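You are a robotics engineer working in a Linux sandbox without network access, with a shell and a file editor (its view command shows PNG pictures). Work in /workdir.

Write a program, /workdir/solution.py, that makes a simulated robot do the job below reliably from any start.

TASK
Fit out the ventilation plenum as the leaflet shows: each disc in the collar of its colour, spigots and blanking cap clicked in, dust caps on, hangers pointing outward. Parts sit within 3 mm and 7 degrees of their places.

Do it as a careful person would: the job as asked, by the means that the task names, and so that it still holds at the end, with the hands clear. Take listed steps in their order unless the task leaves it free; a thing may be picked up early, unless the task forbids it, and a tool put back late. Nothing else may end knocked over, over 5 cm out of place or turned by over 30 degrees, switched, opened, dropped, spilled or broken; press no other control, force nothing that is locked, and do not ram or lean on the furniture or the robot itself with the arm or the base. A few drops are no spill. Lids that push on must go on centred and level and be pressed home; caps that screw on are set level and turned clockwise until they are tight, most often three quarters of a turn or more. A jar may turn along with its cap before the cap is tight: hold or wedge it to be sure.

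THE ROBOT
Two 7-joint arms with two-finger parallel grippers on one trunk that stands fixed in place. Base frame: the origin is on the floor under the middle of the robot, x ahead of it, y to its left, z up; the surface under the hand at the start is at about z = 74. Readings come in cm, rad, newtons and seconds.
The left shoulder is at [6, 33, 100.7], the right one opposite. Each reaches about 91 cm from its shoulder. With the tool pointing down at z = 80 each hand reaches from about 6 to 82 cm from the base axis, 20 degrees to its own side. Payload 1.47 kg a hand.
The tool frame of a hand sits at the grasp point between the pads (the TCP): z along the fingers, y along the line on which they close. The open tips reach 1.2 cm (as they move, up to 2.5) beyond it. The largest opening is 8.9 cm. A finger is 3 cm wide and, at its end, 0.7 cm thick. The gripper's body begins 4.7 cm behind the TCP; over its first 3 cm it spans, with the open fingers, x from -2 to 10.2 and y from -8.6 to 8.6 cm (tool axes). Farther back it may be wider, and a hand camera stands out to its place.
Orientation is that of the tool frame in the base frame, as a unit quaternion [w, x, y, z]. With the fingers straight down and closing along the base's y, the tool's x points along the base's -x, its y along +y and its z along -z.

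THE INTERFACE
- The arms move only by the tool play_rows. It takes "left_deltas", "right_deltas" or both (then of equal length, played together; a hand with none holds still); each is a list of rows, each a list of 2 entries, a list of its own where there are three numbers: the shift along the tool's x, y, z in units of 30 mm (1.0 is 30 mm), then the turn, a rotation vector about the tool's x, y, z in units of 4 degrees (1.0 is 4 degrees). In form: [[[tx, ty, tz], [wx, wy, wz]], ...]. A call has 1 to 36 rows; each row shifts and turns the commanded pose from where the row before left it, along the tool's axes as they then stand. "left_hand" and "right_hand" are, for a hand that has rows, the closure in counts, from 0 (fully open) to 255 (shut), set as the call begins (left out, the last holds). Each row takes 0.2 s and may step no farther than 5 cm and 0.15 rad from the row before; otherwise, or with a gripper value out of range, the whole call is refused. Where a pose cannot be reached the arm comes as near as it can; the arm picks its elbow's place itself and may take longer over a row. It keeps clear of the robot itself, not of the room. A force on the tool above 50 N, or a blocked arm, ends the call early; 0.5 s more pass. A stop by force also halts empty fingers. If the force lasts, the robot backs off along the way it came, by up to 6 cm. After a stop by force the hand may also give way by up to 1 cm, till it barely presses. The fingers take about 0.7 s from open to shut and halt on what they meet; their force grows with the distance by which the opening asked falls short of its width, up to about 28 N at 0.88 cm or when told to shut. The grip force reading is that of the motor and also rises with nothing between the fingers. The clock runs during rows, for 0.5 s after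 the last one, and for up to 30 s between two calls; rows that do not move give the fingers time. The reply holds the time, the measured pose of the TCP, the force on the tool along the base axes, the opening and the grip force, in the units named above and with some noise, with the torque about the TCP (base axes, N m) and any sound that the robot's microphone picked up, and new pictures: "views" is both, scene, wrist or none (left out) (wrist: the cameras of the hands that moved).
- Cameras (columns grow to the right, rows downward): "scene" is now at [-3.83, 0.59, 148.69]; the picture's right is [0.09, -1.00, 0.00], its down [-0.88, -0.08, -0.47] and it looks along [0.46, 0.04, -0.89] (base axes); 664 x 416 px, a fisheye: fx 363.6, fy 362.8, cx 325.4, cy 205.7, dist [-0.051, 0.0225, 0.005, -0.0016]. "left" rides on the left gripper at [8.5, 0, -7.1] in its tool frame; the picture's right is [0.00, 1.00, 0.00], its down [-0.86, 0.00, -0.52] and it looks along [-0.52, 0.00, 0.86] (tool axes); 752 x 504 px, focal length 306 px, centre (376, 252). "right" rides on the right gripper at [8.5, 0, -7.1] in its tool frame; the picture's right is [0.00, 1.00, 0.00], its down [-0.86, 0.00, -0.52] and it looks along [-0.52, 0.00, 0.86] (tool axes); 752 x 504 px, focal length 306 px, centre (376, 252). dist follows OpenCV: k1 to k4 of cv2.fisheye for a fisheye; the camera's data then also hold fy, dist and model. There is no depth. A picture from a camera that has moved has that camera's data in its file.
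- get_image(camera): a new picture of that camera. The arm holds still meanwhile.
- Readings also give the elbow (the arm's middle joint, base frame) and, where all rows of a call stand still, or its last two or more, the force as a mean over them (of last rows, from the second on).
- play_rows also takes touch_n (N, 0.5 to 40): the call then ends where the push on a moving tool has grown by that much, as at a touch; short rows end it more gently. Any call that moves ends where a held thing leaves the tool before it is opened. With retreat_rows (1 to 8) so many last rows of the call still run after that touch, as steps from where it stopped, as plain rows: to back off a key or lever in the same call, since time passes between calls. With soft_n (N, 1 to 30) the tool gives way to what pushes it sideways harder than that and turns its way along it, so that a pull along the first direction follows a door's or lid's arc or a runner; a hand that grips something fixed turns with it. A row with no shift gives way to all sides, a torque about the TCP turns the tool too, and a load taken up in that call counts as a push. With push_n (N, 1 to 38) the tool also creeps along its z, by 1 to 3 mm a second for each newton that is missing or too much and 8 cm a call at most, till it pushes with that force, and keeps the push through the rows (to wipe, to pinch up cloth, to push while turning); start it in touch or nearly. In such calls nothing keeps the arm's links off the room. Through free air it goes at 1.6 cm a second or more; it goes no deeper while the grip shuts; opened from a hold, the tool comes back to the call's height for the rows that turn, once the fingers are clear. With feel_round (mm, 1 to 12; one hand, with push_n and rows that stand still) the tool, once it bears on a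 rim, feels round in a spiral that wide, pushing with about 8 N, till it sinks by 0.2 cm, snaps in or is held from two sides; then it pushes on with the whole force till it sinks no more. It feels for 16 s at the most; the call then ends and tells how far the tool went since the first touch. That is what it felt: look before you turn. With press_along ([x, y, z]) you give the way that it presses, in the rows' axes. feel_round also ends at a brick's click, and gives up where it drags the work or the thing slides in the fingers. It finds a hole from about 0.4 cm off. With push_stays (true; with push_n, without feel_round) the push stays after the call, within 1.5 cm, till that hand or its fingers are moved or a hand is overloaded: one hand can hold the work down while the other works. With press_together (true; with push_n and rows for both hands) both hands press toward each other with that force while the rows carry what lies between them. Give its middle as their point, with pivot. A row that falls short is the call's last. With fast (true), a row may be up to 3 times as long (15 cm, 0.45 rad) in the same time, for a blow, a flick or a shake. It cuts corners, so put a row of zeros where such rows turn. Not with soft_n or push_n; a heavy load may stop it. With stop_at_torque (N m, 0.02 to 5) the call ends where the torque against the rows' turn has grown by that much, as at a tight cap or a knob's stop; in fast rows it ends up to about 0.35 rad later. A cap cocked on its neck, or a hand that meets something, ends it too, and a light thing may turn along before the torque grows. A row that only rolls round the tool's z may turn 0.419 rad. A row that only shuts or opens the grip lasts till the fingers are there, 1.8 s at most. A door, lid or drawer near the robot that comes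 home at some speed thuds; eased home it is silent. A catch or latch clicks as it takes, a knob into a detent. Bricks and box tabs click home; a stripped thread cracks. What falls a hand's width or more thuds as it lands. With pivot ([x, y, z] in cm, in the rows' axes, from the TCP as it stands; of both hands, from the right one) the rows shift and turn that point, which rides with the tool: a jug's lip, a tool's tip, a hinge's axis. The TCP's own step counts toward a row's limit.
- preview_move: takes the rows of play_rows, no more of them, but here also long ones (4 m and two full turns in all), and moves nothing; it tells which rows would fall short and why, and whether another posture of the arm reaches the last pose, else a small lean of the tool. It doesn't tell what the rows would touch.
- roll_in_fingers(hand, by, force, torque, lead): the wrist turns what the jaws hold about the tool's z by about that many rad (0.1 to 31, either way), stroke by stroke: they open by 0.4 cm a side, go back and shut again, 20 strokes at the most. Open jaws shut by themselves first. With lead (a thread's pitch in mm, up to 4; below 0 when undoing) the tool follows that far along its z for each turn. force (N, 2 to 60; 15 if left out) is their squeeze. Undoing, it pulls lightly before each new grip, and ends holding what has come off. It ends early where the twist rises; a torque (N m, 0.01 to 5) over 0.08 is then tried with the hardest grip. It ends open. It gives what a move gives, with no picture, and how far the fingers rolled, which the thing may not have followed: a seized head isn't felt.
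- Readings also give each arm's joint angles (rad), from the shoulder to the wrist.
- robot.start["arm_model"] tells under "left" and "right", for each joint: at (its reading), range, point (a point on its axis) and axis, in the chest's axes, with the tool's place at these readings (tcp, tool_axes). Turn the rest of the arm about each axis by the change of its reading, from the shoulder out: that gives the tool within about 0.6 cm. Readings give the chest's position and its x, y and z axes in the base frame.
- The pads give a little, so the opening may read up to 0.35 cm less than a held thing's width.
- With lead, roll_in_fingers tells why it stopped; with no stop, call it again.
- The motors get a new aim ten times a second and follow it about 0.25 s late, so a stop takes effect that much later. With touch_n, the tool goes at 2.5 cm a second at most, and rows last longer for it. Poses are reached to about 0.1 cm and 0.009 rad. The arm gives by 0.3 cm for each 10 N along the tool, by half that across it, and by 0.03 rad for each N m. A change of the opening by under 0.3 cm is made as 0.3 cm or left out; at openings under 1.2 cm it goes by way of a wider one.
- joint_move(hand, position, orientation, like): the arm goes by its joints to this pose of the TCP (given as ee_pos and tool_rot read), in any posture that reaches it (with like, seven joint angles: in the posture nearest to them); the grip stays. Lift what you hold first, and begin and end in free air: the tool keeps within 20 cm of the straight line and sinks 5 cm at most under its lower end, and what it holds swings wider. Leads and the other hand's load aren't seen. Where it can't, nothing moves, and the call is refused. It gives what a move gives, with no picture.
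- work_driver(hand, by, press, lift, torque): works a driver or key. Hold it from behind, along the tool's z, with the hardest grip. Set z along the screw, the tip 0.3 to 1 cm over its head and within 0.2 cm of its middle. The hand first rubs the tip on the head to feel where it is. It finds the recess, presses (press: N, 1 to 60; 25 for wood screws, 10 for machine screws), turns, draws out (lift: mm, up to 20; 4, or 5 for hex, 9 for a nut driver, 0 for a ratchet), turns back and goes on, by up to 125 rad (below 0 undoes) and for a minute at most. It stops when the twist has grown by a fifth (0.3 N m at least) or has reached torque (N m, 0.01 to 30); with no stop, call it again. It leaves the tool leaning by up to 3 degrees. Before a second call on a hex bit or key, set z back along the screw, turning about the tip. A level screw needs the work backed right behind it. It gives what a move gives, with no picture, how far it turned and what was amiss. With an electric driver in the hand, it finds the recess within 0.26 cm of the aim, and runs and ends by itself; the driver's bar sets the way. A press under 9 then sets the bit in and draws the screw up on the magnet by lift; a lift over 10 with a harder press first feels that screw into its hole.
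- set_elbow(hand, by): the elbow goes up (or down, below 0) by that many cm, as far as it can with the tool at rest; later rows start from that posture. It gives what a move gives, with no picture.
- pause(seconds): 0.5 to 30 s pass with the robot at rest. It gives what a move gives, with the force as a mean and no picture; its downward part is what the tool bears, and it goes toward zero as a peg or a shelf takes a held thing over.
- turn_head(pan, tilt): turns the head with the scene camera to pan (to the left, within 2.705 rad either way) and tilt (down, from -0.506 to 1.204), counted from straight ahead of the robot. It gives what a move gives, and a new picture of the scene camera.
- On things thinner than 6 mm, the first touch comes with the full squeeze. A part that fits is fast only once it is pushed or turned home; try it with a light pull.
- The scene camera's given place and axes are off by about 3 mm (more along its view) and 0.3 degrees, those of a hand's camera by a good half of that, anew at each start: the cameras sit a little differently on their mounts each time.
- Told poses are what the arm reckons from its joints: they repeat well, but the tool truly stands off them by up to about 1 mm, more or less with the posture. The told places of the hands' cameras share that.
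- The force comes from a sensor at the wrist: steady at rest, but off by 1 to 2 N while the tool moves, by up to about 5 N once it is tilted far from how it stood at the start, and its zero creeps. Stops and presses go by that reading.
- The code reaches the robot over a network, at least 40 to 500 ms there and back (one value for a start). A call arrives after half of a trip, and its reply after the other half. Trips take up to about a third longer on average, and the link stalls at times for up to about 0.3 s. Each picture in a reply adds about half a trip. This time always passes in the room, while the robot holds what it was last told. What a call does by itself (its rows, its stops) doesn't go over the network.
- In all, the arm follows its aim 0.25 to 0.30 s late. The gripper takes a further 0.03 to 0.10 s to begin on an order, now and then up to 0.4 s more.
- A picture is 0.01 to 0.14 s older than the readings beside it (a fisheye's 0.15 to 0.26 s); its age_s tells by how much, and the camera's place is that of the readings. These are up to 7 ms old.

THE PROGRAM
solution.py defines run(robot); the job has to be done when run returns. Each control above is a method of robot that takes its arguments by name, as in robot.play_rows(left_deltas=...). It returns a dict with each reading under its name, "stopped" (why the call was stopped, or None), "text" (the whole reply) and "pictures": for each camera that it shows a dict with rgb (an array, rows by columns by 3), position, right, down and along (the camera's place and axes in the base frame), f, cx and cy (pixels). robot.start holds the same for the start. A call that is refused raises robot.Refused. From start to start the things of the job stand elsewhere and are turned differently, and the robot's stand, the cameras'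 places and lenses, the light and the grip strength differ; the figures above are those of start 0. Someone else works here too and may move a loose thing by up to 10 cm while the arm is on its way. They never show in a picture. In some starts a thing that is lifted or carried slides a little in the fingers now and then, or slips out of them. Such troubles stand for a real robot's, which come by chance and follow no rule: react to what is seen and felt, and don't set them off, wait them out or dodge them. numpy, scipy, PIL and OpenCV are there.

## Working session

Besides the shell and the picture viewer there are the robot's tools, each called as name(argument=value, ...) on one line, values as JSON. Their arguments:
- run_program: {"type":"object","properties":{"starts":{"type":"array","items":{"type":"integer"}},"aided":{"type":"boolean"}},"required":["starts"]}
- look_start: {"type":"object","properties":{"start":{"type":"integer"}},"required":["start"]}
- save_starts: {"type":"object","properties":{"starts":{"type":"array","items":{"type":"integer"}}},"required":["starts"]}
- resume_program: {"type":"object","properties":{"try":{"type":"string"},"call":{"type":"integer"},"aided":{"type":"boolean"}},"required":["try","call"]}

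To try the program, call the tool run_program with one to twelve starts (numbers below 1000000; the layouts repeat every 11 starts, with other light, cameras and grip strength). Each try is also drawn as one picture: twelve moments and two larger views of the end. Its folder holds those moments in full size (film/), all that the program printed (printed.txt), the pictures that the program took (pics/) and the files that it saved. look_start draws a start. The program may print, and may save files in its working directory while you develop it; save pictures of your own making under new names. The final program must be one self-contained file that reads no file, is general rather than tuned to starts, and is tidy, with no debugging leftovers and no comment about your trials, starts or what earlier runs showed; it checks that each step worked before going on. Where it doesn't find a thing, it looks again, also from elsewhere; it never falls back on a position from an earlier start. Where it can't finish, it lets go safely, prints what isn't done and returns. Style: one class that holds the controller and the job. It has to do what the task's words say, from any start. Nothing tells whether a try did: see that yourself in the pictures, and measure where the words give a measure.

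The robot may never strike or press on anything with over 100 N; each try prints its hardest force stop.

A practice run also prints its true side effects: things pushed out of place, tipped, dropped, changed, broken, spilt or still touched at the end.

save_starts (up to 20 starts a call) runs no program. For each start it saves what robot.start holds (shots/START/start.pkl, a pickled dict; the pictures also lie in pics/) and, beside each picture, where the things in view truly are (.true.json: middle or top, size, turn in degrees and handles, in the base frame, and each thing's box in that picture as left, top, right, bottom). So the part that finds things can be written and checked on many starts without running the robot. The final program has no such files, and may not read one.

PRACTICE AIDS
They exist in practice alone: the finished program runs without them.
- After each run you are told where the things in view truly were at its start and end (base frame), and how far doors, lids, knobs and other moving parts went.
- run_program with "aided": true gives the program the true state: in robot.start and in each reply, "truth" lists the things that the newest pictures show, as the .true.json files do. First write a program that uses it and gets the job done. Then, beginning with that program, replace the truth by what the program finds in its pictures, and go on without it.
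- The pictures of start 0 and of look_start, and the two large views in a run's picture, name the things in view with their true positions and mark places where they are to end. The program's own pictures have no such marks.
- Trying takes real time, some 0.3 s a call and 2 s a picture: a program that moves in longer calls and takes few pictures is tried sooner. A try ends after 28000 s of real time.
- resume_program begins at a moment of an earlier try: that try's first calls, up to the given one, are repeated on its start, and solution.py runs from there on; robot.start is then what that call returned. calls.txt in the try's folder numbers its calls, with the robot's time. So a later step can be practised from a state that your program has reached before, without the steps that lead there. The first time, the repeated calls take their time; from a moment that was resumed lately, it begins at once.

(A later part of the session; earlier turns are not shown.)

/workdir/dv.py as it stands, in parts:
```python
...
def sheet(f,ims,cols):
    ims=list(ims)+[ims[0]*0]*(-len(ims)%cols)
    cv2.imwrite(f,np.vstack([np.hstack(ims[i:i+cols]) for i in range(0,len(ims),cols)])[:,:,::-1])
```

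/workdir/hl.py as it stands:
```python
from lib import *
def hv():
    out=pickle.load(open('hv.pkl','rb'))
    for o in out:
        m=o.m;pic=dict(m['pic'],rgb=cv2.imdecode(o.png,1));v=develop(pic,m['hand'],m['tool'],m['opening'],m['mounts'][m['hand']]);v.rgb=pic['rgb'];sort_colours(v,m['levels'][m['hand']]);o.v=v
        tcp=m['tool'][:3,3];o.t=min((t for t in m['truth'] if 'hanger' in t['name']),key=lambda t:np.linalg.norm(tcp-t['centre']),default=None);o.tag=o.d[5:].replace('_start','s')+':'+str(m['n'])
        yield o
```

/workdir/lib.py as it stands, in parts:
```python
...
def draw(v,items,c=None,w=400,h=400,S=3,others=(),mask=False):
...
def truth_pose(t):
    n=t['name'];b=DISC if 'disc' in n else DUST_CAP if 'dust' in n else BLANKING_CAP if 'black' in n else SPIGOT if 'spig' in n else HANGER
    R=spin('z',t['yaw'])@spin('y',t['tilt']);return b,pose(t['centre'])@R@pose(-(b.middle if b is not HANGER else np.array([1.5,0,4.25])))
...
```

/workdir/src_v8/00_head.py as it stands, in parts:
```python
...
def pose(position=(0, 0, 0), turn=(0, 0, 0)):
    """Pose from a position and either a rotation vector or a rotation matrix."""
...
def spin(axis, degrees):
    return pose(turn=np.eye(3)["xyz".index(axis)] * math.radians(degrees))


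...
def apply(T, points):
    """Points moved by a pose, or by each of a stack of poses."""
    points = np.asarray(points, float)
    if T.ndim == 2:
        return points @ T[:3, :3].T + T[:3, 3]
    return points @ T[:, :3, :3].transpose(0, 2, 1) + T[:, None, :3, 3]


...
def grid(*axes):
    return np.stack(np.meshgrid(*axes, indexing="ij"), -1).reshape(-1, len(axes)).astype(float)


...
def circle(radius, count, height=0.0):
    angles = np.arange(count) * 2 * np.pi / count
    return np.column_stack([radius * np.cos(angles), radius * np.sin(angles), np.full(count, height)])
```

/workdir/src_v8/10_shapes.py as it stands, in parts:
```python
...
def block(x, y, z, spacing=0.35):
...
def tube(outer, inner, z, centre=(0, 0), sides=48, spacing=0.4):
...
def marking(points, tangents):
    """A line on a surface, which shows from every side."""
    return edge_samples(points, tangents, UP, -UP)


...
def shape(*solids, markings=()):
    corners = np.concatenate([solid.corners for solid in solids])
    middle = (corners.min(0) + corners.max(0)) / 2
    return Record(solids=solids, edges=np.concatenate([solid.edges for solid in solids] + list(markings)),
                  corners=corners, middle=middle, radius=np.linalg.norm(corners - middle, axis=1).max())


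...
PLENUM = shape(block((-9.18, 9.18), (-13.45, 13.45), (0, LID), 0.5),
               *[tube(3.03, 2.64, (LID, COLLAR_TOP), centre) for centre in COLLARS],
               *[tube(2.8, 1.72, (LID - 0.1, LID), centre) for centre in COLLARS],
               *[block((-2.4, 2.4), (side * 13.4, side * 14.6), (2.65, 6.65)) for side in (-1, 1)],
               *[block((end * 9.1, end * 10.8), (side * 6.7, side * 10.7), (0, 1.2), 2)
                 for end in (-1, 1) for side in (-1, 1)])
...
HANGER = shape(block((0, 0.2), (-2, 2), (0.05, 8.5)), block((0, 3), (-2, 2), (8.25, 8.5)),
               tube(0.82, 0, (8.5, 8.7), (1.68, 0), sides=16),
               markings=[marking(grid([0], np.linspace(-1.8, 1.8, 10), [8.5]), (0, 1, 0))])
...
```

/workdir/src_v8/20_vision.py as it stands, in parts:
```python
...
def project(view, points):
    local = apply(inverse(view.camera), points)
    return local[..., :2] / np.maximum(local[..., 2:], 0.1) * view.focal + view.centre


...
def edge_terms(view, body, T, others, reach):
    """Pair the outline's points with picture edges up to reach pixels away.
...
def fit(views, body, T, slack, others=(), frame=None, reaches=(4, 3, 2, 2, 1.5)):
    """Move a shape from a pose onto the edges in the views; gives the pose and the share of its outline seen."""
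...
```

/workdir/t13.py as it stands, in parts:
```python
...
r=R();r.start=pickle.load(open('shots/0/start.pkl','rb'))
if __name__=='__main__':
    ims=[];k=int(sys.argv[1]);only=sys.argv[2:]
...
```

```bash
cd /workdir && export OMP_NUM_THREADS=1 OPENBLAS_NUM_THREADS=1 && cat > u31.py <<'E'
from hl import *
ims=[]
for o in hv():
    if o.tag in('027s37:39','027s37:54','018s4:107','027s37:45','027s38:72','027s38:40'):
        b,T=truth_pose(dict(o.t,tilt=0));im=draw(o.v,[],c=project(o.v,apply(T,HANGER.middle+[0,0,1.5])),w=640,h=720,S=3.0);cv2.putText(im,o.tag,(3,14),0,.5,(255,255,0),1);ims.append(im)
sheet('v/a.png',ims,3)
E
python3 u31.py
```

```text
(no output)
```

View /workdir/v/a.png

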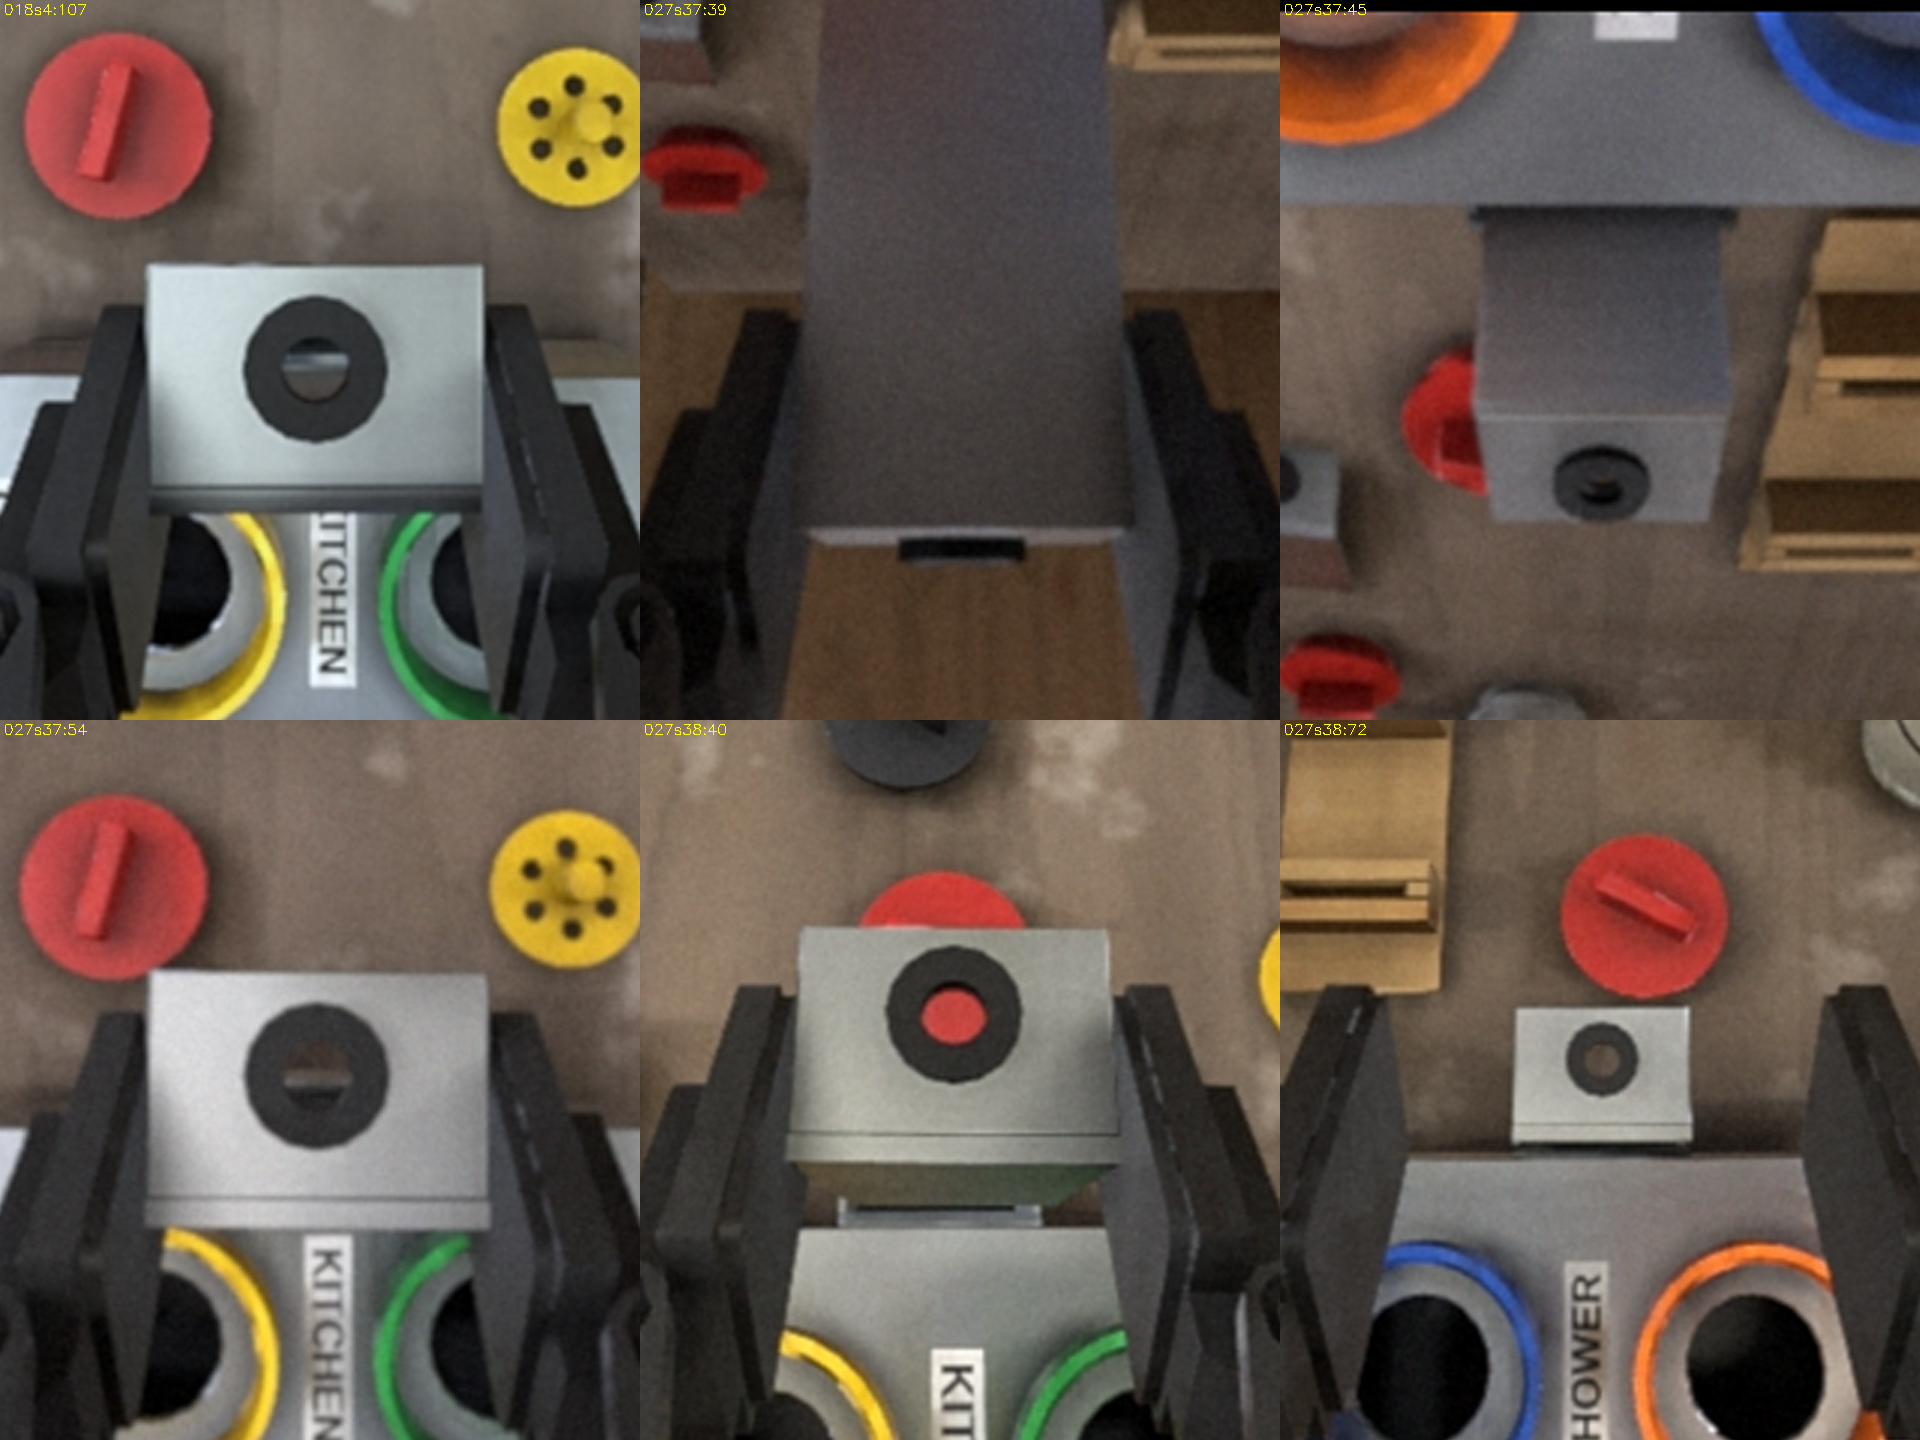

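```bash
cd /workdir && export OMP_NUM_THREADS=1 OPENBLAS_NUM_THREADS=1 && cat > u32.py <<'E'
from hl import *
O=[o for o in hv() if o.t and o.t['tilt']<=4]
for o in O: o.v.rgb=None;o.png=None
def true_T(o,tilt): return pose(o.t['centre'])@spin('z',o.t['yaw'])@spin('y',tilt)@pose((-1.5,0,-4.25))
def model(p):
    return shape(block((0,p['t']),(-2,2),(p['foot'],p['top'])),block((0,p['fl']),(-2,2),(p['top']-p['ft'],p['top'])),
        tube(p['gr'],p['gi'],(p['top'],p['gt']),(p['gx'],0),sides=16),markings=[marking(grid([0],np.linspace(-1.8,1.8,10),[p['top']]),(0,1,0))])
def score(p,detail=False):
    b=model(p);S=[]
    for o in O:
        r=[]
        for sg in ([1] if o.t['tilt']==0 or o.kind=='sits' else [1,-1]):
            T0=true_T(o,sg*o.t['tilt'])
            T,s=fit([o.v],b,T0,(0.012,0.012,0.012,.1,.1,.1),[Record(body=PLENUM,pose=o.m['plenum'])],reaches=(3,2,1.5))
            t=edge_terms(o.v,b,T,[Record(body=PLENUM,pose=o.m['plenum'])],2);r.append((t.weights.sum()/(len(t.weights)+10),sg))
        S.append(max(r)[0]);o.sg=max(r)[1]
        if detail: print(o.tag,o.kind,o.t['tilt'],np.round(r,2).tolist())
    return np.mean(S)
if __name__=='__main__':
    p=dict(t=.3,foot=.05,top=8.4,fl=3.0,ft=.3,gr=.8,gi=.37,gt=8.6,gx=1.65)
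    for rnd in range(2):
        for k in ('top','gt','foot','gx','gr','fl','ft','t','gi'):
            vals=p[k]+np.array([-.2,-.1,-.05,0,.05,.1,.2] if rnd==0 else [-.05,-.025,0,.025,.05]);s=[score({**p,k:v}) for v in vals];p[k]=round(vals[np.argmax(s)],3);print(k,p[k],np.round(np.array(s)*100,1),flush=True)
    print(p);score(p,True)
E
time python3 u32.py
```

```text
top 8.2 [31.5 29.7 28.3 28.2 28.2 28.4 27. ]
gt 8.5 [30.4 32.2 31.7 31.5 31.4 30.8 30.3]
foot 0.1 [30.9 31.4 31.5 32.2 32.6 32.5 32. ]
gx 1.75 [30.9 31.4 31.8 32.6 34.  35.2 34.6]
gr 0.8 [32.6 33.2 34.  35.2 35.1 33.  30.8]
fl 2.95 [33.9 35.6 35.9 35.2 34.3 33.8 33.4]
ft 0.1 [36.4 36.  35.9 35.9 35.9 35.9 35.9]
t 0.3 [36.1 35.7 36.2 36.4 36.3 36.1 35.5]
gi 0.37 [35.  35.1 35.8 36.4 35.9 35.3 34.6]
top 8.225 [34.  35.5 36.4 36.6 36.1]
gt 8.525 [35.6 36.1 36.6 36.9 36.6]
foot 0.125 [36.5 36.7 36.9 37.  37. ]
gx 1.75 [36.  36.6 37.  37.  36.7]
gr 0.825 [35.5 36.3 37.  37.4 36.9]
fl 2.925 [37.3 37.6 37.4 36.8 36.3]
ft 0.05 [38.5 38.  37.6 37.3 37.1]
t 0.3 [38.2 38.5 38.5 38.4 38.3]
gi 0.37 [37.6 38.1 38.5 38.4 37.9]
{'t': np.float64(0.3), 'foot': np.float64(0.125), 'top': np.float64(8.225), 'fl': np.float64(2.925), 'ft': np.float64(0.05), 'gr': np.float64(0.825), 'gi': np.float64(0.37), 'gt': np.float64(8.525), 'gx': np.float64(1.75)}
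018s3:141 held 3 [[0.52, 1.0], [0.23, -1.0]]
018s3:150 sits 2 [[0.54, 1.0]]
018s3:173 held 3 [[0.47, 1.0], [0.18, -1.0]]
018s3:182 sits 2 [[0.47, 1.0]]
018s4:77 held 1 [[0.46, 1.0], [0.48, -1.0]]
018s4:84 sits 2 [[0.51, 1.0]]
018s4:107 held 0 [[0.46, 1.0]]
018s4:113 sits 0 [[0.51, 1.0]]
018s6:75 held 1 [[0.3, 1.0], [0.35, -1.0]]
018s6:81 sits 2 [[0.33, 1.0]]
018s6:89 held 1 [[0.37, 1.0], [0.38, -1.0]]
018s6:98 sits 2 [[0.46, 1.0]]
019s11:80 held 4 [[0.26, 1.0], [0.15, -1.0]]
019s11:89 sits 2 [[0.15, 1.0]]
019s11:113 held 1 [[0.4, 1.0], [0.39, -1.0]]
019s11:119 sits 2 [[0.47, 1.0]]
019s15:154 held 2 [[0.51, 1.0], [0.2, -1.0]]
019s15:160 sits 2 [[0.38, 1.0]]
019s15:194 held 3 [[0.15, 1.0], [0.52, -1.0]]
019s15:201 sits 0 [[0.37, 1.0]]
019s18:93 held 1 [[0.13, 1.0], [0.15, -1.0]]
019s18:99 sits 2 [[0.3, 1.0]]
019s18:117 held 0 [[0.3, 1.0]]
019s18:123 sits 0 [[0.5, 1.0]]
020s12:62 held 1 [[0.39, 1.0], [0.4, -1.0]]
020s12:69 sits 2 [[0.46, 1.0]]
020s12:86 held 1 [[0.14, 1.0], [0.2, -1.0]]
020s12:95 sits 0 [[0.29, 1.0]]
020s13:91 held 1 [[0.4, 1.0], [0.41, -1.0]]
020s13:98 sits 2 [[0.3, 1.0]]
020s13:136 held 3 [[0.34, 1.0], [0.22, -1.0]]
020s13:143 sits 2 [[0.24, 1.0]]
020s14:59 held 1 [[0.29, 1.0], [0.24, -1.0]]
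020s14:65 sits 2 [[0.15, 1.0]]
020s14:82 held 0 [[0.36, 1.0]]
020s14:88 sits 1 [[0.19, 1.0]]
020s16:40 held 1 [[0.47, 1.0], [0.11, -1.0]]
020s16:46 sits 2 [[0.44, 1.0]]
020s16:55 held 1 [[0.69, 1.0], [0.41, -1.0]]
020s16:62 sits 2 [[0.52, 1.0]]
020s17:62 held 3 [[0.23, 1.0], [0.17, -1.0]]
020s17:71 sits 2 [[0.45, 1.0]]
020s17:87 held 4 [[0.11, 1.0], [0.21, -1.0]]
020s17:93 sits 2 [[0.38, 1.0]]
020s19:48 held 1 [[0.23, 1.0], [0.21, -1.0]]
020s19:54 sits 1 [[0.2, 1.0]]
020s19:71 held 1 [[0.39, 1.0], [0.34, -1.0]]
020s19:77 sits 2 [[0.3, 1.0]]
023s22:39 held 3 [[0.35, 1.0], [0.18, -1.0]]
023s22:46 sits 2 [[0.31, 1.0]]
023s22:55 held 0 [[0.22, 1.0]]
023s22:64 sits 2 [[0.35, 1.0]]
026s30:51 held 1 [[0.33, 1.0], [0.37, -1.0]]
026s30:57 sits 2 [[0.43, 1.0]]
026s30:75 held 0 [[0.41, 1.0]]
026s30:81 sits 1 [[0.27, 1.0]]
026s31:62 held 1 [[0.5, 1.0], [0.48, -1.0]]
026s31:71 sits 2 [[0.47, 1.0]]
026s31:89 held 0 [[0.38, 1.0]]
026s31:95 sits 1 [[0.48, 1.0]]
026s32:50 held 1 [[0.34, 1.0], [0.31, -1.0]]
026s32:57 sits 2 [[0.42, 1.0]]
026s32:75 held 1 [[0.33, 1.0], [0.35, -1.0]]
026s32:82 sits 2 [[0.17, 1.0]]
026s33:39 held 3 [[0.4, 1.0], [0.24, -1.0]]
026s33:48 sits 2 [[0.47, 1.0]]
026s33:66 held 4 [[0.51, 1.0], [0.21, -1.0]]
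026s33:75 sits 2 [[0.4, 1.0]]
026s34:76 held 0 [[0.5, 1.0]]
026s34:82 sits 1 [[0.46, 1.0]]
026s34:98 held 4 [[0.33, 1.0], [0.2, -1.0]]
026s34:105 sits 2 [[0.48, 1.0]]
026s35:89 held 0 [[0.46, 1.0]]
026s35:95 sits 2 [[0.48, 1.0]]
026s35:113 held 1 [[0.33, 1.0], [0.33, -1.0]]
026s35:122 sits 2 [[0.48, 1.0]]
027s36:60 held 0 [[0.2, 1.0]]
027s36:66 sits 2 [[0.32, 1.0]]
027s36:82 held 0 [[0.17, 1.0]]
027s36:88 sits 2 [[0.31, 1.0]]
027s37:39 held 0 [[0.45, 1.0]]
027s37:45 sits 0 [[0.45, 1.0]]
027s37:54 held 1 [[0.24, 1.0], [0.5, -1.0]]
027s37:60 sits 2 [[0.74, 1.0]]
027s38:40 held 2 [[0.38, 1.0], [0.13, -1.0]]
027s38:65 held 2 [[0.15, 1.0], [0.71, -1.0]]
027s38:72 sits 0 [[0.67, 1.0]]
027s39:65 held 3 [[0.47, 1.0], [0.21, -1.0]]
027s39:74 sits 2 [[0.38, 1.0]]
027s39:91 held 3 [[0.44, 1.0], [0.11, -1.0]]
027s39:100 sits 2 [[0.29, 1.0]]
027s40:45 held 1 [[0.49, 1.0], [0.36, -1.0]]
027s40:51 sits 1 [[0.42, 1.0]]
027s40:67 held 3 [[0.54, 1.0], [0.18, -1.0]]
027s40:74 sits 2 [[0.48, 1.0]]
027s41:49 held 1 [[0.29, 1.0], [0.3, -1.0]]
027s41:55 sits 1 [[0.47, 1.0]]
027s41:75 held 1 [[0.34, 1.0], [0.4, -1.0]]
027s41:81 sits 0 [[0.16, 1.0]]
027s42:62 held 0 [[0.48, 1.0]]
027s42:68 sits 2 [[0.52, 1.0]]
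027s42:86 held 1 [[0.25, 1.0], [0.31, -1.0]]
027s42:93 sits 2 [[0.31, 1.0]]
027s43:51 held 0 [[0.31, 1.0]]
027s43:125 held 3 [[0.17, 1.0], [0.09, -1.0]]
027s43:131 sits 2 [[0.2, 1.0]]
027s43:151 held 0 [[0.25, 1.0]]
027s43:157 sits 0 [[0.27, 1.0]]
real	1m46.970s
user	1m45.106s
sys	0m0.777s
```

```bash
cd /workdir && export OMP_NUM_THREADS=1 OPENBLAS_NUM_THREADS=1 && cat > u33.py <<'E'
from hl import *
ims=[]
for o in hv():
    if o.tag in('027s37:39','026s34:76','026s35:89','027s42:62','026s31:89','027s43:51'):
        T=pose(o.t['centre'])@spin('z',o.t['yaw'])@pose((-1.5,0,-4.25));im=draw(o.v,[],c=project(o.v,apply(T,[0,0,-1])),w=640,h=560,S=6.0);cv2.putText(im,o.tag,(3,14),0,.5,(255,255,0),1)
        c=project(o.v,apply(T,[0,0,-1]))
        for p in [(0,-2,0),(0,2,0),(0,-2,.5),(0,2,.5),(0,-2,1),(0,2,1)]:
            u=(project(o.v,apply(T,p))-c)*6+(320,280);cv2.circle(im,tuple(np.int32(u)),2,(255,0,255),-1)
        ims.append(im)
sheet('v/a.png',ims,3)
E
python3 u33.py
```

```text
(no output)
```

View /workdir/v/a.png

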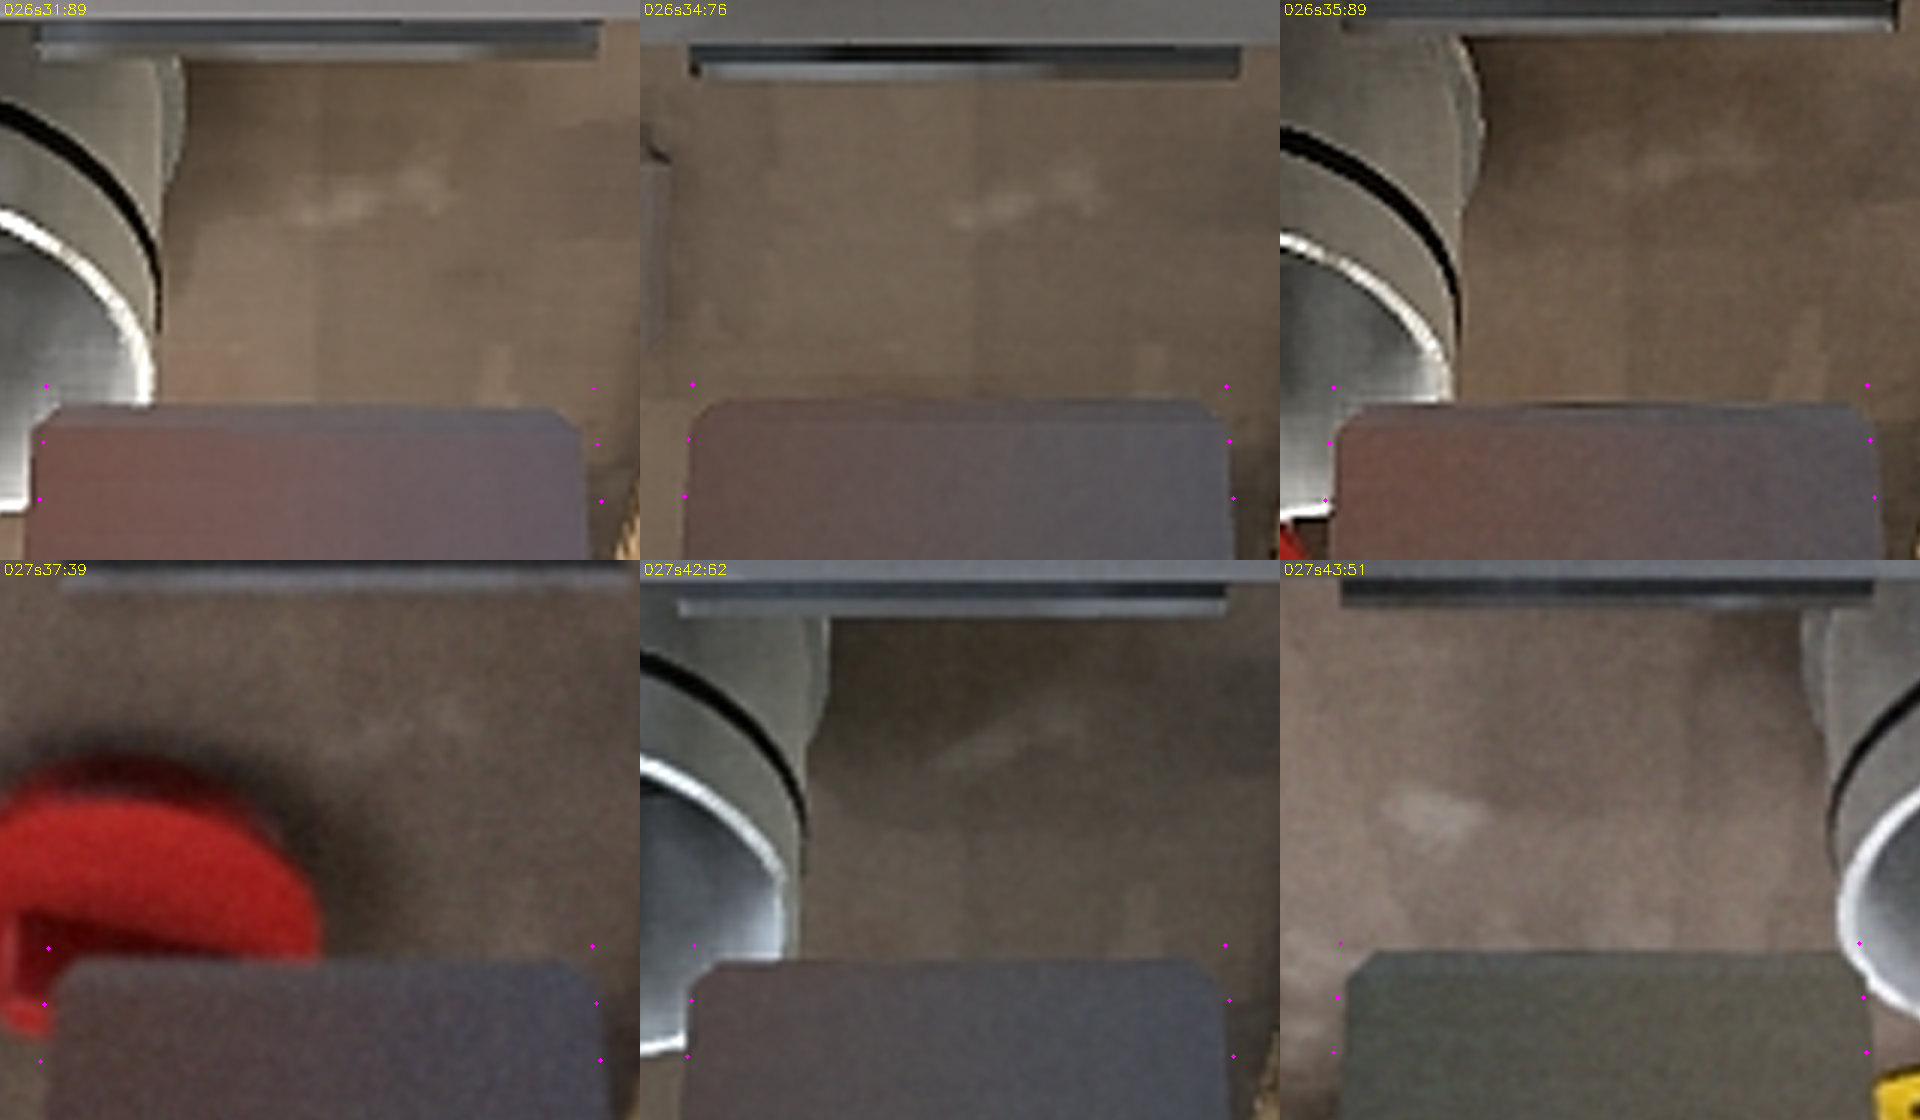

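```bash
cd /workdir && cat u28.py && grep -A7 "locate(grey hanger" runs/02[67]*/log.txt | grep -E "TRUE|fit" | cut -c1-150 | sed 's/runs.//; s/.log.txt//' | head -90
```

```text
from lib import *
# collect hanger views: held and seated
out=[]
for d in sorted(glob.glob('runs/0[12]*')):
    if not os.path.exists(d+'/meta.pkl') or not glob.glob(d+'/pics/*.png'): continue
    try: ms=metas(d)
    except Exception as x: print(d,x);continue
    for m in ms:
        st=m['stack']
        if not m['truth'] or 'do_step' not in st: continue
        kind=None
        if m['held'] and m['held'][0]=='hanger': kind='held'
        elif st[-1]=='insert' and not m['held'] and not any(t[0]=='disc' and t[1][2,3]>80 for t in m['things']) and sum(t[0]=='hanger' for t in m['things'])<2 : kind='sits'
        if not kind: continue
        try: v=mview(d,m)
        except Exception as x: continue
        out.append(Record(d=d,m=m,v=v,kind=kind))
print(len(out),[ (k,sum(o.kind==k for o in out)) for k in ('held','sits')])
for o in out:
    ok,b=cv2.imencode('.png',o.v.rgb);o.png=b;del o.v
pickle.dump(out,open('hv.pkl','wb'))
026_start30-  36   73.6    fit (76.90,4.72,74.13 y-138 t71.3) -> (76.83,4.73,74.14 y-136 t71.2) sup 0.79
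026_start30-  36   73.6    fit (76.83,4.73,74.17 y-138 t71.3) -> (76.85,4.74,74.17 y-138 t71.3) sup 0.80
026_start30-  36   73.6   TRUE err [ 0.11  0.21 -0.09] yaw 0.1 tilt 71.3/71
026_start30-  46   95.9    fit (54.31,30.11,74.17 y-120 t71.3) -> (54.28,30.01,73.72 y-121 t67.5) sup 0.63
026_start30-  46   95.9    fit (54.39,30.12,74.17 y-120 t71.3) -> (54.37,30.15,74.17 y-120 t71.3) sup 0.56
026_start30-  46   95.9   TRUE err [ 0.11  0.25 -0.09] yaw -0.0 tilt 71.3/71
026_start30-  61  130.8    fit (46.32,-31.63,74.12 y58 t71.3) -> (46.33,-31.72,74.24 y58 t73.0) sup 0.69
026_start30-  61  130.8    fit (46.33,-31.62,74.17 y58 t71.3) -> (46.34,-31.71,74.17 y59 t71.3) sup 0.65
026_start30-  61  130.8   TRUE err [-0.11 -0.27 -0.09] yaw -0.4 tilt 71.3/71
026_start30-  70  149.4    fit (52.00,21.38,74.17 y90 t71.3) -> (52.05,21.43,73.75 y90 t67.6) sup 0.68
026_start30-  70  149.4    fit (52.05,21.32,74.17 y90 t71.3) -> (52.05,21.28,74.17 y90 t71.3) sup 0.62
026_start30-  70  149.4   TRUE err [ 0.03 -0.32 -0.08] yaw 0.3 tilt 71.3/71
026_start31-  34   66.1    fit (73.86,3.25,74.19 y104 t71.3) -> (73.59,3.22,73.72 y103 t68.8) sup 0.73
026_start31-  34   66.1    fit (73.69,3.22,74.18 y103 t71.3) -> (73.81,3.18,74.17 y104 t71.3) sup 0.66
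026_start31-  34   66.1   TRUE err [ 0.03 -0.25 -0.09] yaw -0.2 tilt 71.3/71
026_start31-  47  106.3    fit (39.59,-16.91,74.16 y55 t71.3) -> (39.57,-16.90,74.32 y52 t73.2) sup 0.77
026_start31-  47  106.3    fit (39.57,-16.90,74.18 y55 t71.3) -> (39.59,-16.87,74.18 y55 t71.3) sup 0.75
026_start31-  47  106.3   TRUE err [-0.21 -0.29 -0.08] yaw -0.2 tilt 71.3/71
026_start31-  57  130.2    fit (46.11,35.91,74.18 y-120 t71.3) -> (46.07,35.92,73.94 y-118 t69.4) sup 0.53
026_start31-  57  130.2    fit (46.07,36.02,74.18 y-119 t71.3) -> (46.15,36.07,74.18 y-120 t71.3) sup 0.59
026_start31-  57  130.2   TRUE err [ 0.03  0.25 -0.08] yaw 0.5 tilt 71.3/71
026_start31-  75  171.0    fit (77.53,1.80,74.19 y119 t71.3) -> (77.59,1.77,74.18 y115 t70.8) sup 0.65
026_start31-  75  171.0    fit (77.49,1.77,74.18 y119 t71.3) -> (77.59,1.77,74.18 y119 t71.3) sup 0.62
026_start31-  75  171.0   TRUE err [ 0.08 -0.3  -0.08] yaw 0.4 tilt 71.3/71
026_start31-  84  187.8    fit (47.42,-10.10,74.18 y180 t71.3) -> (47.38,-10.04,73.83 y-179 t68.1) sup 0.65
026_start31-  84  187.8    fit (47.39,-10.04,74.18 y-180 t71.3) -> (47.52,-10.04,74.18 y-180 t71.3) sup 0.64
026_start31-  84  187.8   TRUE err [ 0.21  0.04 -0.08] yaw 0.3 tilt 71.3/71
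026_start32-  35   75.1    fit (70.61,-21.72,77.59 y9 t95.3) -> (70.54,-21.74,77.76 y8 t98.7) sup 0.83
026_start32-  35   75.1   TRUE err [ 0.18 -0.08 -0.07] yaw 6.2 tilt 98.7/93
026_start32-  45   99.2    fit (52.21,16.61,74.12 y-150 t71.3) -> (52.16,16.57,73.76 y-151 t68.4) sup 0.70
026_start32-  45   99.2    fit (52.17,16.57,74.12 y-151 t71.3) -> (52.27,16.63,74.13 y-150 t71.3) sup 0.65
026_start32-  45   99.2   TRUE err [ 0.25  0.2  -0.13] yaw 0.6 tilt 71.3/71
026_start32-  61  136.0    fit (71.74,-29.60,77.58 y172 t96.3) -> (71.61,-29.65,77.19 y-124 t91.0) sup 0.63
026_start32-  61  136.0   TRUE err [-0.21 -0.07 -0.08] yaw 62.5 tilt 91.0/94
026_start32-  70  156.3    fit (57.90,-17.58,74.12 y-90 t71.3) -> (57.88,-17.56,73.74 y-88 t68.0) sup 0.60
026_start32-  70  156.3    fit (57.88,-17.45,74.12 y-90 t71.3) -> (57.88,-17.41,74.12 y-90 t71.3) sup 0.58
026_start32-  70  156.3   TRUE err [ 0.    0.08 -0.14] yaw 0.3 tilt 71.3/71
026_start33-  34   82.1    fit (64.68,-17.92,74.19 y-66 t71.3) -> (64.67,-18.03,73.88 y-67 t67.5) sup 0.70
026_start33-  34   82.1    fit (64.67,-17.92,74.17 y-66 t71.3) -> (64.60,-17.86,74.18 y-66 t71.3) sup 0.62
026_start33-  34   82.1   TRUE err [-0.09  0.06 -0.08] yaw -1.5 tilt 67.5/71
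026_start33-  52  123.5    fit (58.34,-0.23,74.16 y86 t71.3) -> (58.35,-0.28,73.96 y87 t68.7) sup 0.58
026_start33-  52  123.5    fit (58.35,-0.29,74.17 y86 t71.3) -> (58.34,-0.37,74.16 y86 t71.3) sup 0.60
026_start33-  52  123.5   TRUE err [ 0.06 -0.27 -0.09] yaw -0.1 tilt 71.3/71
026_start33-  61  143.8    fit (36.00,32.38,74.17 y90 t71.3) -> (35.94,32.47,73.75 y89 t67.3) sup 0.70
026_start33-  61  143.8    fit (35.94,32.36,74.17 y89 t71.3) -> (35.93,32.29,74.17 y89 t71.3) sup 0.61
026_start33-  61  143.8   TRUE err [-0.01 -0.13 -0.19] yaw 0.4 tilt 67.3/71
026_start34-  36   80.4    fit (71.79,-16.10,74.08 y106 t71.3) -> (71.50,-16.22,73.67 y106 t69.1) sup 0.67
026_start34-  36   80.4    fit (71.61,-16.22,74.06 y105 t71.3) -> (71.72,-16.27,74.06 y105 t71.3) sup 0.62
026_start34-  36   80.4   TRUE err [ 0.02 -0.33 -0.2 ] yaw -0.5 tilt 71.3/71
026_start34-  49  116.2    fit (60.35,-29.53,74.09 y169 t71.3) -> (60.41,-29.52,73.93 y171 t69.8) sup 0.78
026_start34-  49  116.2    fit (60.41,-29.52,74.06 y170 t71.3) -> (60.46,-29.54,74.08 y169 t71.3) sup 0.78
026_start34-  49  116.2   TRUE err [ 0.23 -0.11 -0.18] yaw 0.5 tilt 71.3/71
026_start34-  62  149.6    fit (77.34,-16.36,74.94 y142 t78.3) -> (77.21,-16.35,74.46 y137 t75.0) sup 0.80
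026_start34-  62  149.6    fit (77.12,-16.16,74.06 y134 t71.3) -> (77.14,-16.30,74.08 y133 t71.3) sup 0.79
026_start34-  62  149.6   TRUE err [ 0.26 -0.21 -0.18] yaw 0.2 tilt 71.3/71
026_start34-  71  167.0    fit (62.52,17.10,74.06 y180 t71.3) -> (62.61,17.06,74.13 y179 t70.0) sup 0.63
026_start34-  71  167.0    fit (62.61,17.06,74.06 y180 t71.3) -> (62.65,17.06,74.07 y180 t71.3) sup 0.60
026_start34-  71  167.0   TRUE err [ 0.35 -0.03 -0.18] yaw -0.2 tilt 71.3/71
026_start34-  84  191.0    fit (53.39,-29.91,74.10 y169 t71.3) -> (53.42,-29.94,74.15 y171 t71.5) sup 0.77
026_start34-  84  191.0    fit (53.42,-29.94,74.06 y169 t71.3) -> (53.39,-29.93,74.07 y169 t71.3) sup 0.77
026_start34-  84  191.0   TRUE err [ 0.16 -0.1  -0.19] yaw 0.3 tilt 71.3/71
026_start34-  93  209.7    fit (43.00,-16.38,74.06 y-90 t71.3) -> (43.01,-16.40,73.75 y-90 t67.4) sup 0.69
026_start34-  93  209.7    fit (43.01,-16.29,74.06 y-90 t71.3) -> (43.00,-16.24,74.07 y-90 t71.3) sup 0.58
026_start34-  93  209.7   TRUE err [-0.1  0.1 -0.2] yaw 0.3 tilt 67.4/71
026_start35-  36   75.0    fit (58.44,-22.42,74.26 y42 t71.3) -> (58.20,-22.08,73.59 y46 t70.3) sup 0.66
026_start35-  36   75.0    fit (58.40,-22.38,74.22 y42 t71.3) -> (58.31,-22.40,74.21 y42 t71.3) sup 0.63
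026_start35-  36   75.0   TRUE err [-0.32 -0.21 -0.05] yaw -0.4 tilt 71.3/71
026_start35-  51  132.6    fit (69.46,-15.85,76.51 y78 t87.2) -> (69.33,-15.95,76.32 y73 t86.9) sup 0.41
026_start35-  62  172.8    fit (69.01,-15.22,74.15 y86 t68.9) -> (68.69,-15.14,73.81 y93 t69.6) sup 0.70
026_start35-  62  172.8    fit (68.84,-15.19,74.22 y72 t71.3) -> (68.95,-15.31,74.23 y73 t71.3) sup 0.51
026_start35-  62  172.8   TRUE err [-0.46 -0.01 -0.49] yaw 2.4 tilt 69.6/71
026_start35-  75  211.3    fit (58.65,-26.44,74.24 y75 t71.3) -> (58.69,-26.41,74.19 y74 t71.2) sup 0.80
026_start35-  75  211.3    fit (58.69,-26.41,74.22 y75 t71.3) -> (58.68,-26.42,74.22 y75 t71.3) sup 0.80
026_start35-  75  211.3   TRUE err [-0.13 -0.27 -0.04] yaw -0.3 tilt 71.3/71
026_start35-  84  233.7    fit (43.00,-14.28,74.22 y-90 t71.3) -> (43.00,-14.31,74.10 y-92 t69.2) sup 0.65
026_start35-  84  233.7    fit (43.00,-14.30,74.22 y-90 t71.3) -> (43.00,-14.24,74.23 y-90 t71.3) sup 0.62
026_start35-  84  233.7   TRUE err [ 0.03  0.26 -0.03] yaw 0.3 tilt 71.3/71
026_start35-  97  262.3    fit (70.26,-15.73,74.22 y57 t71.3) -> (70.29,-15.70,74.28 y58 t71.4) sup 0.78
026_start35-  97  262.3    fit (70.29,-15.70,74.22 y57 t71.3) -> (70.30,-15.68,74.23 y57 t71.3) sup 0.78
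026_start35-  97  262.3   TRUE err [-0.16 -0.19 -0.03] yaw 0.2 tilt 71.3/71
026_start35- 108  288.4    fit (47.52,-19.00,74.22 y180 t71.3) -> (47.52,-19.04,73.97 y-179 t68.4) sup 0.60
026_start35- 108  288.4    fit (47.53,-19.04,74.22 y-180 t71.3) -> (47.64,-19.04,74.23 y180 t71.3) sup 0.65
026_start35- 108  288.4   TRUE err [ 0.24 -0.03 -0.03] yaw -0.1 tilt 71.3/71
027_start36-  33   67.6    fit (76.22,-16.57,74.11 y-174 t71.3) -> (76.16,-16.68,73.89 y-173 t71.3) sup 0.60
027_start36-  33   67.6    fit (76.16,-16.58,74.11 y-174 t71.3) -> (76.14,-16.59,74.10 y-174 t71.3) sup 0.60
027_start36-  33   67.6   TRUE err [ 0.06 -0.07 -0.16] yaw 0.2 tilt 71.3/71
027_start36-  46  105.0    fit (80.89,-31.97,74.07 y-158 t68.1) -> (80.92,-31.94,74.21 y-154 t68.9) sup 0.76
027_start36-  46  105.0    fit (80.72,-32.04,74.11 y-155 t71.3) -> (80.78,-32.01,74.13 y-156 t71.3) sup 0.77
027_start36-  46  105.0   TRUE err [ 0.17  0.04 -0.43] yaw 0.3 tilt 71.3/67
027_start36-  55  122.3    fit (54.21,-28.09,74.11 y-120 t71.3) -> (54.21,-28.10,73.86 y-118 t69.0) sup 0.62
```

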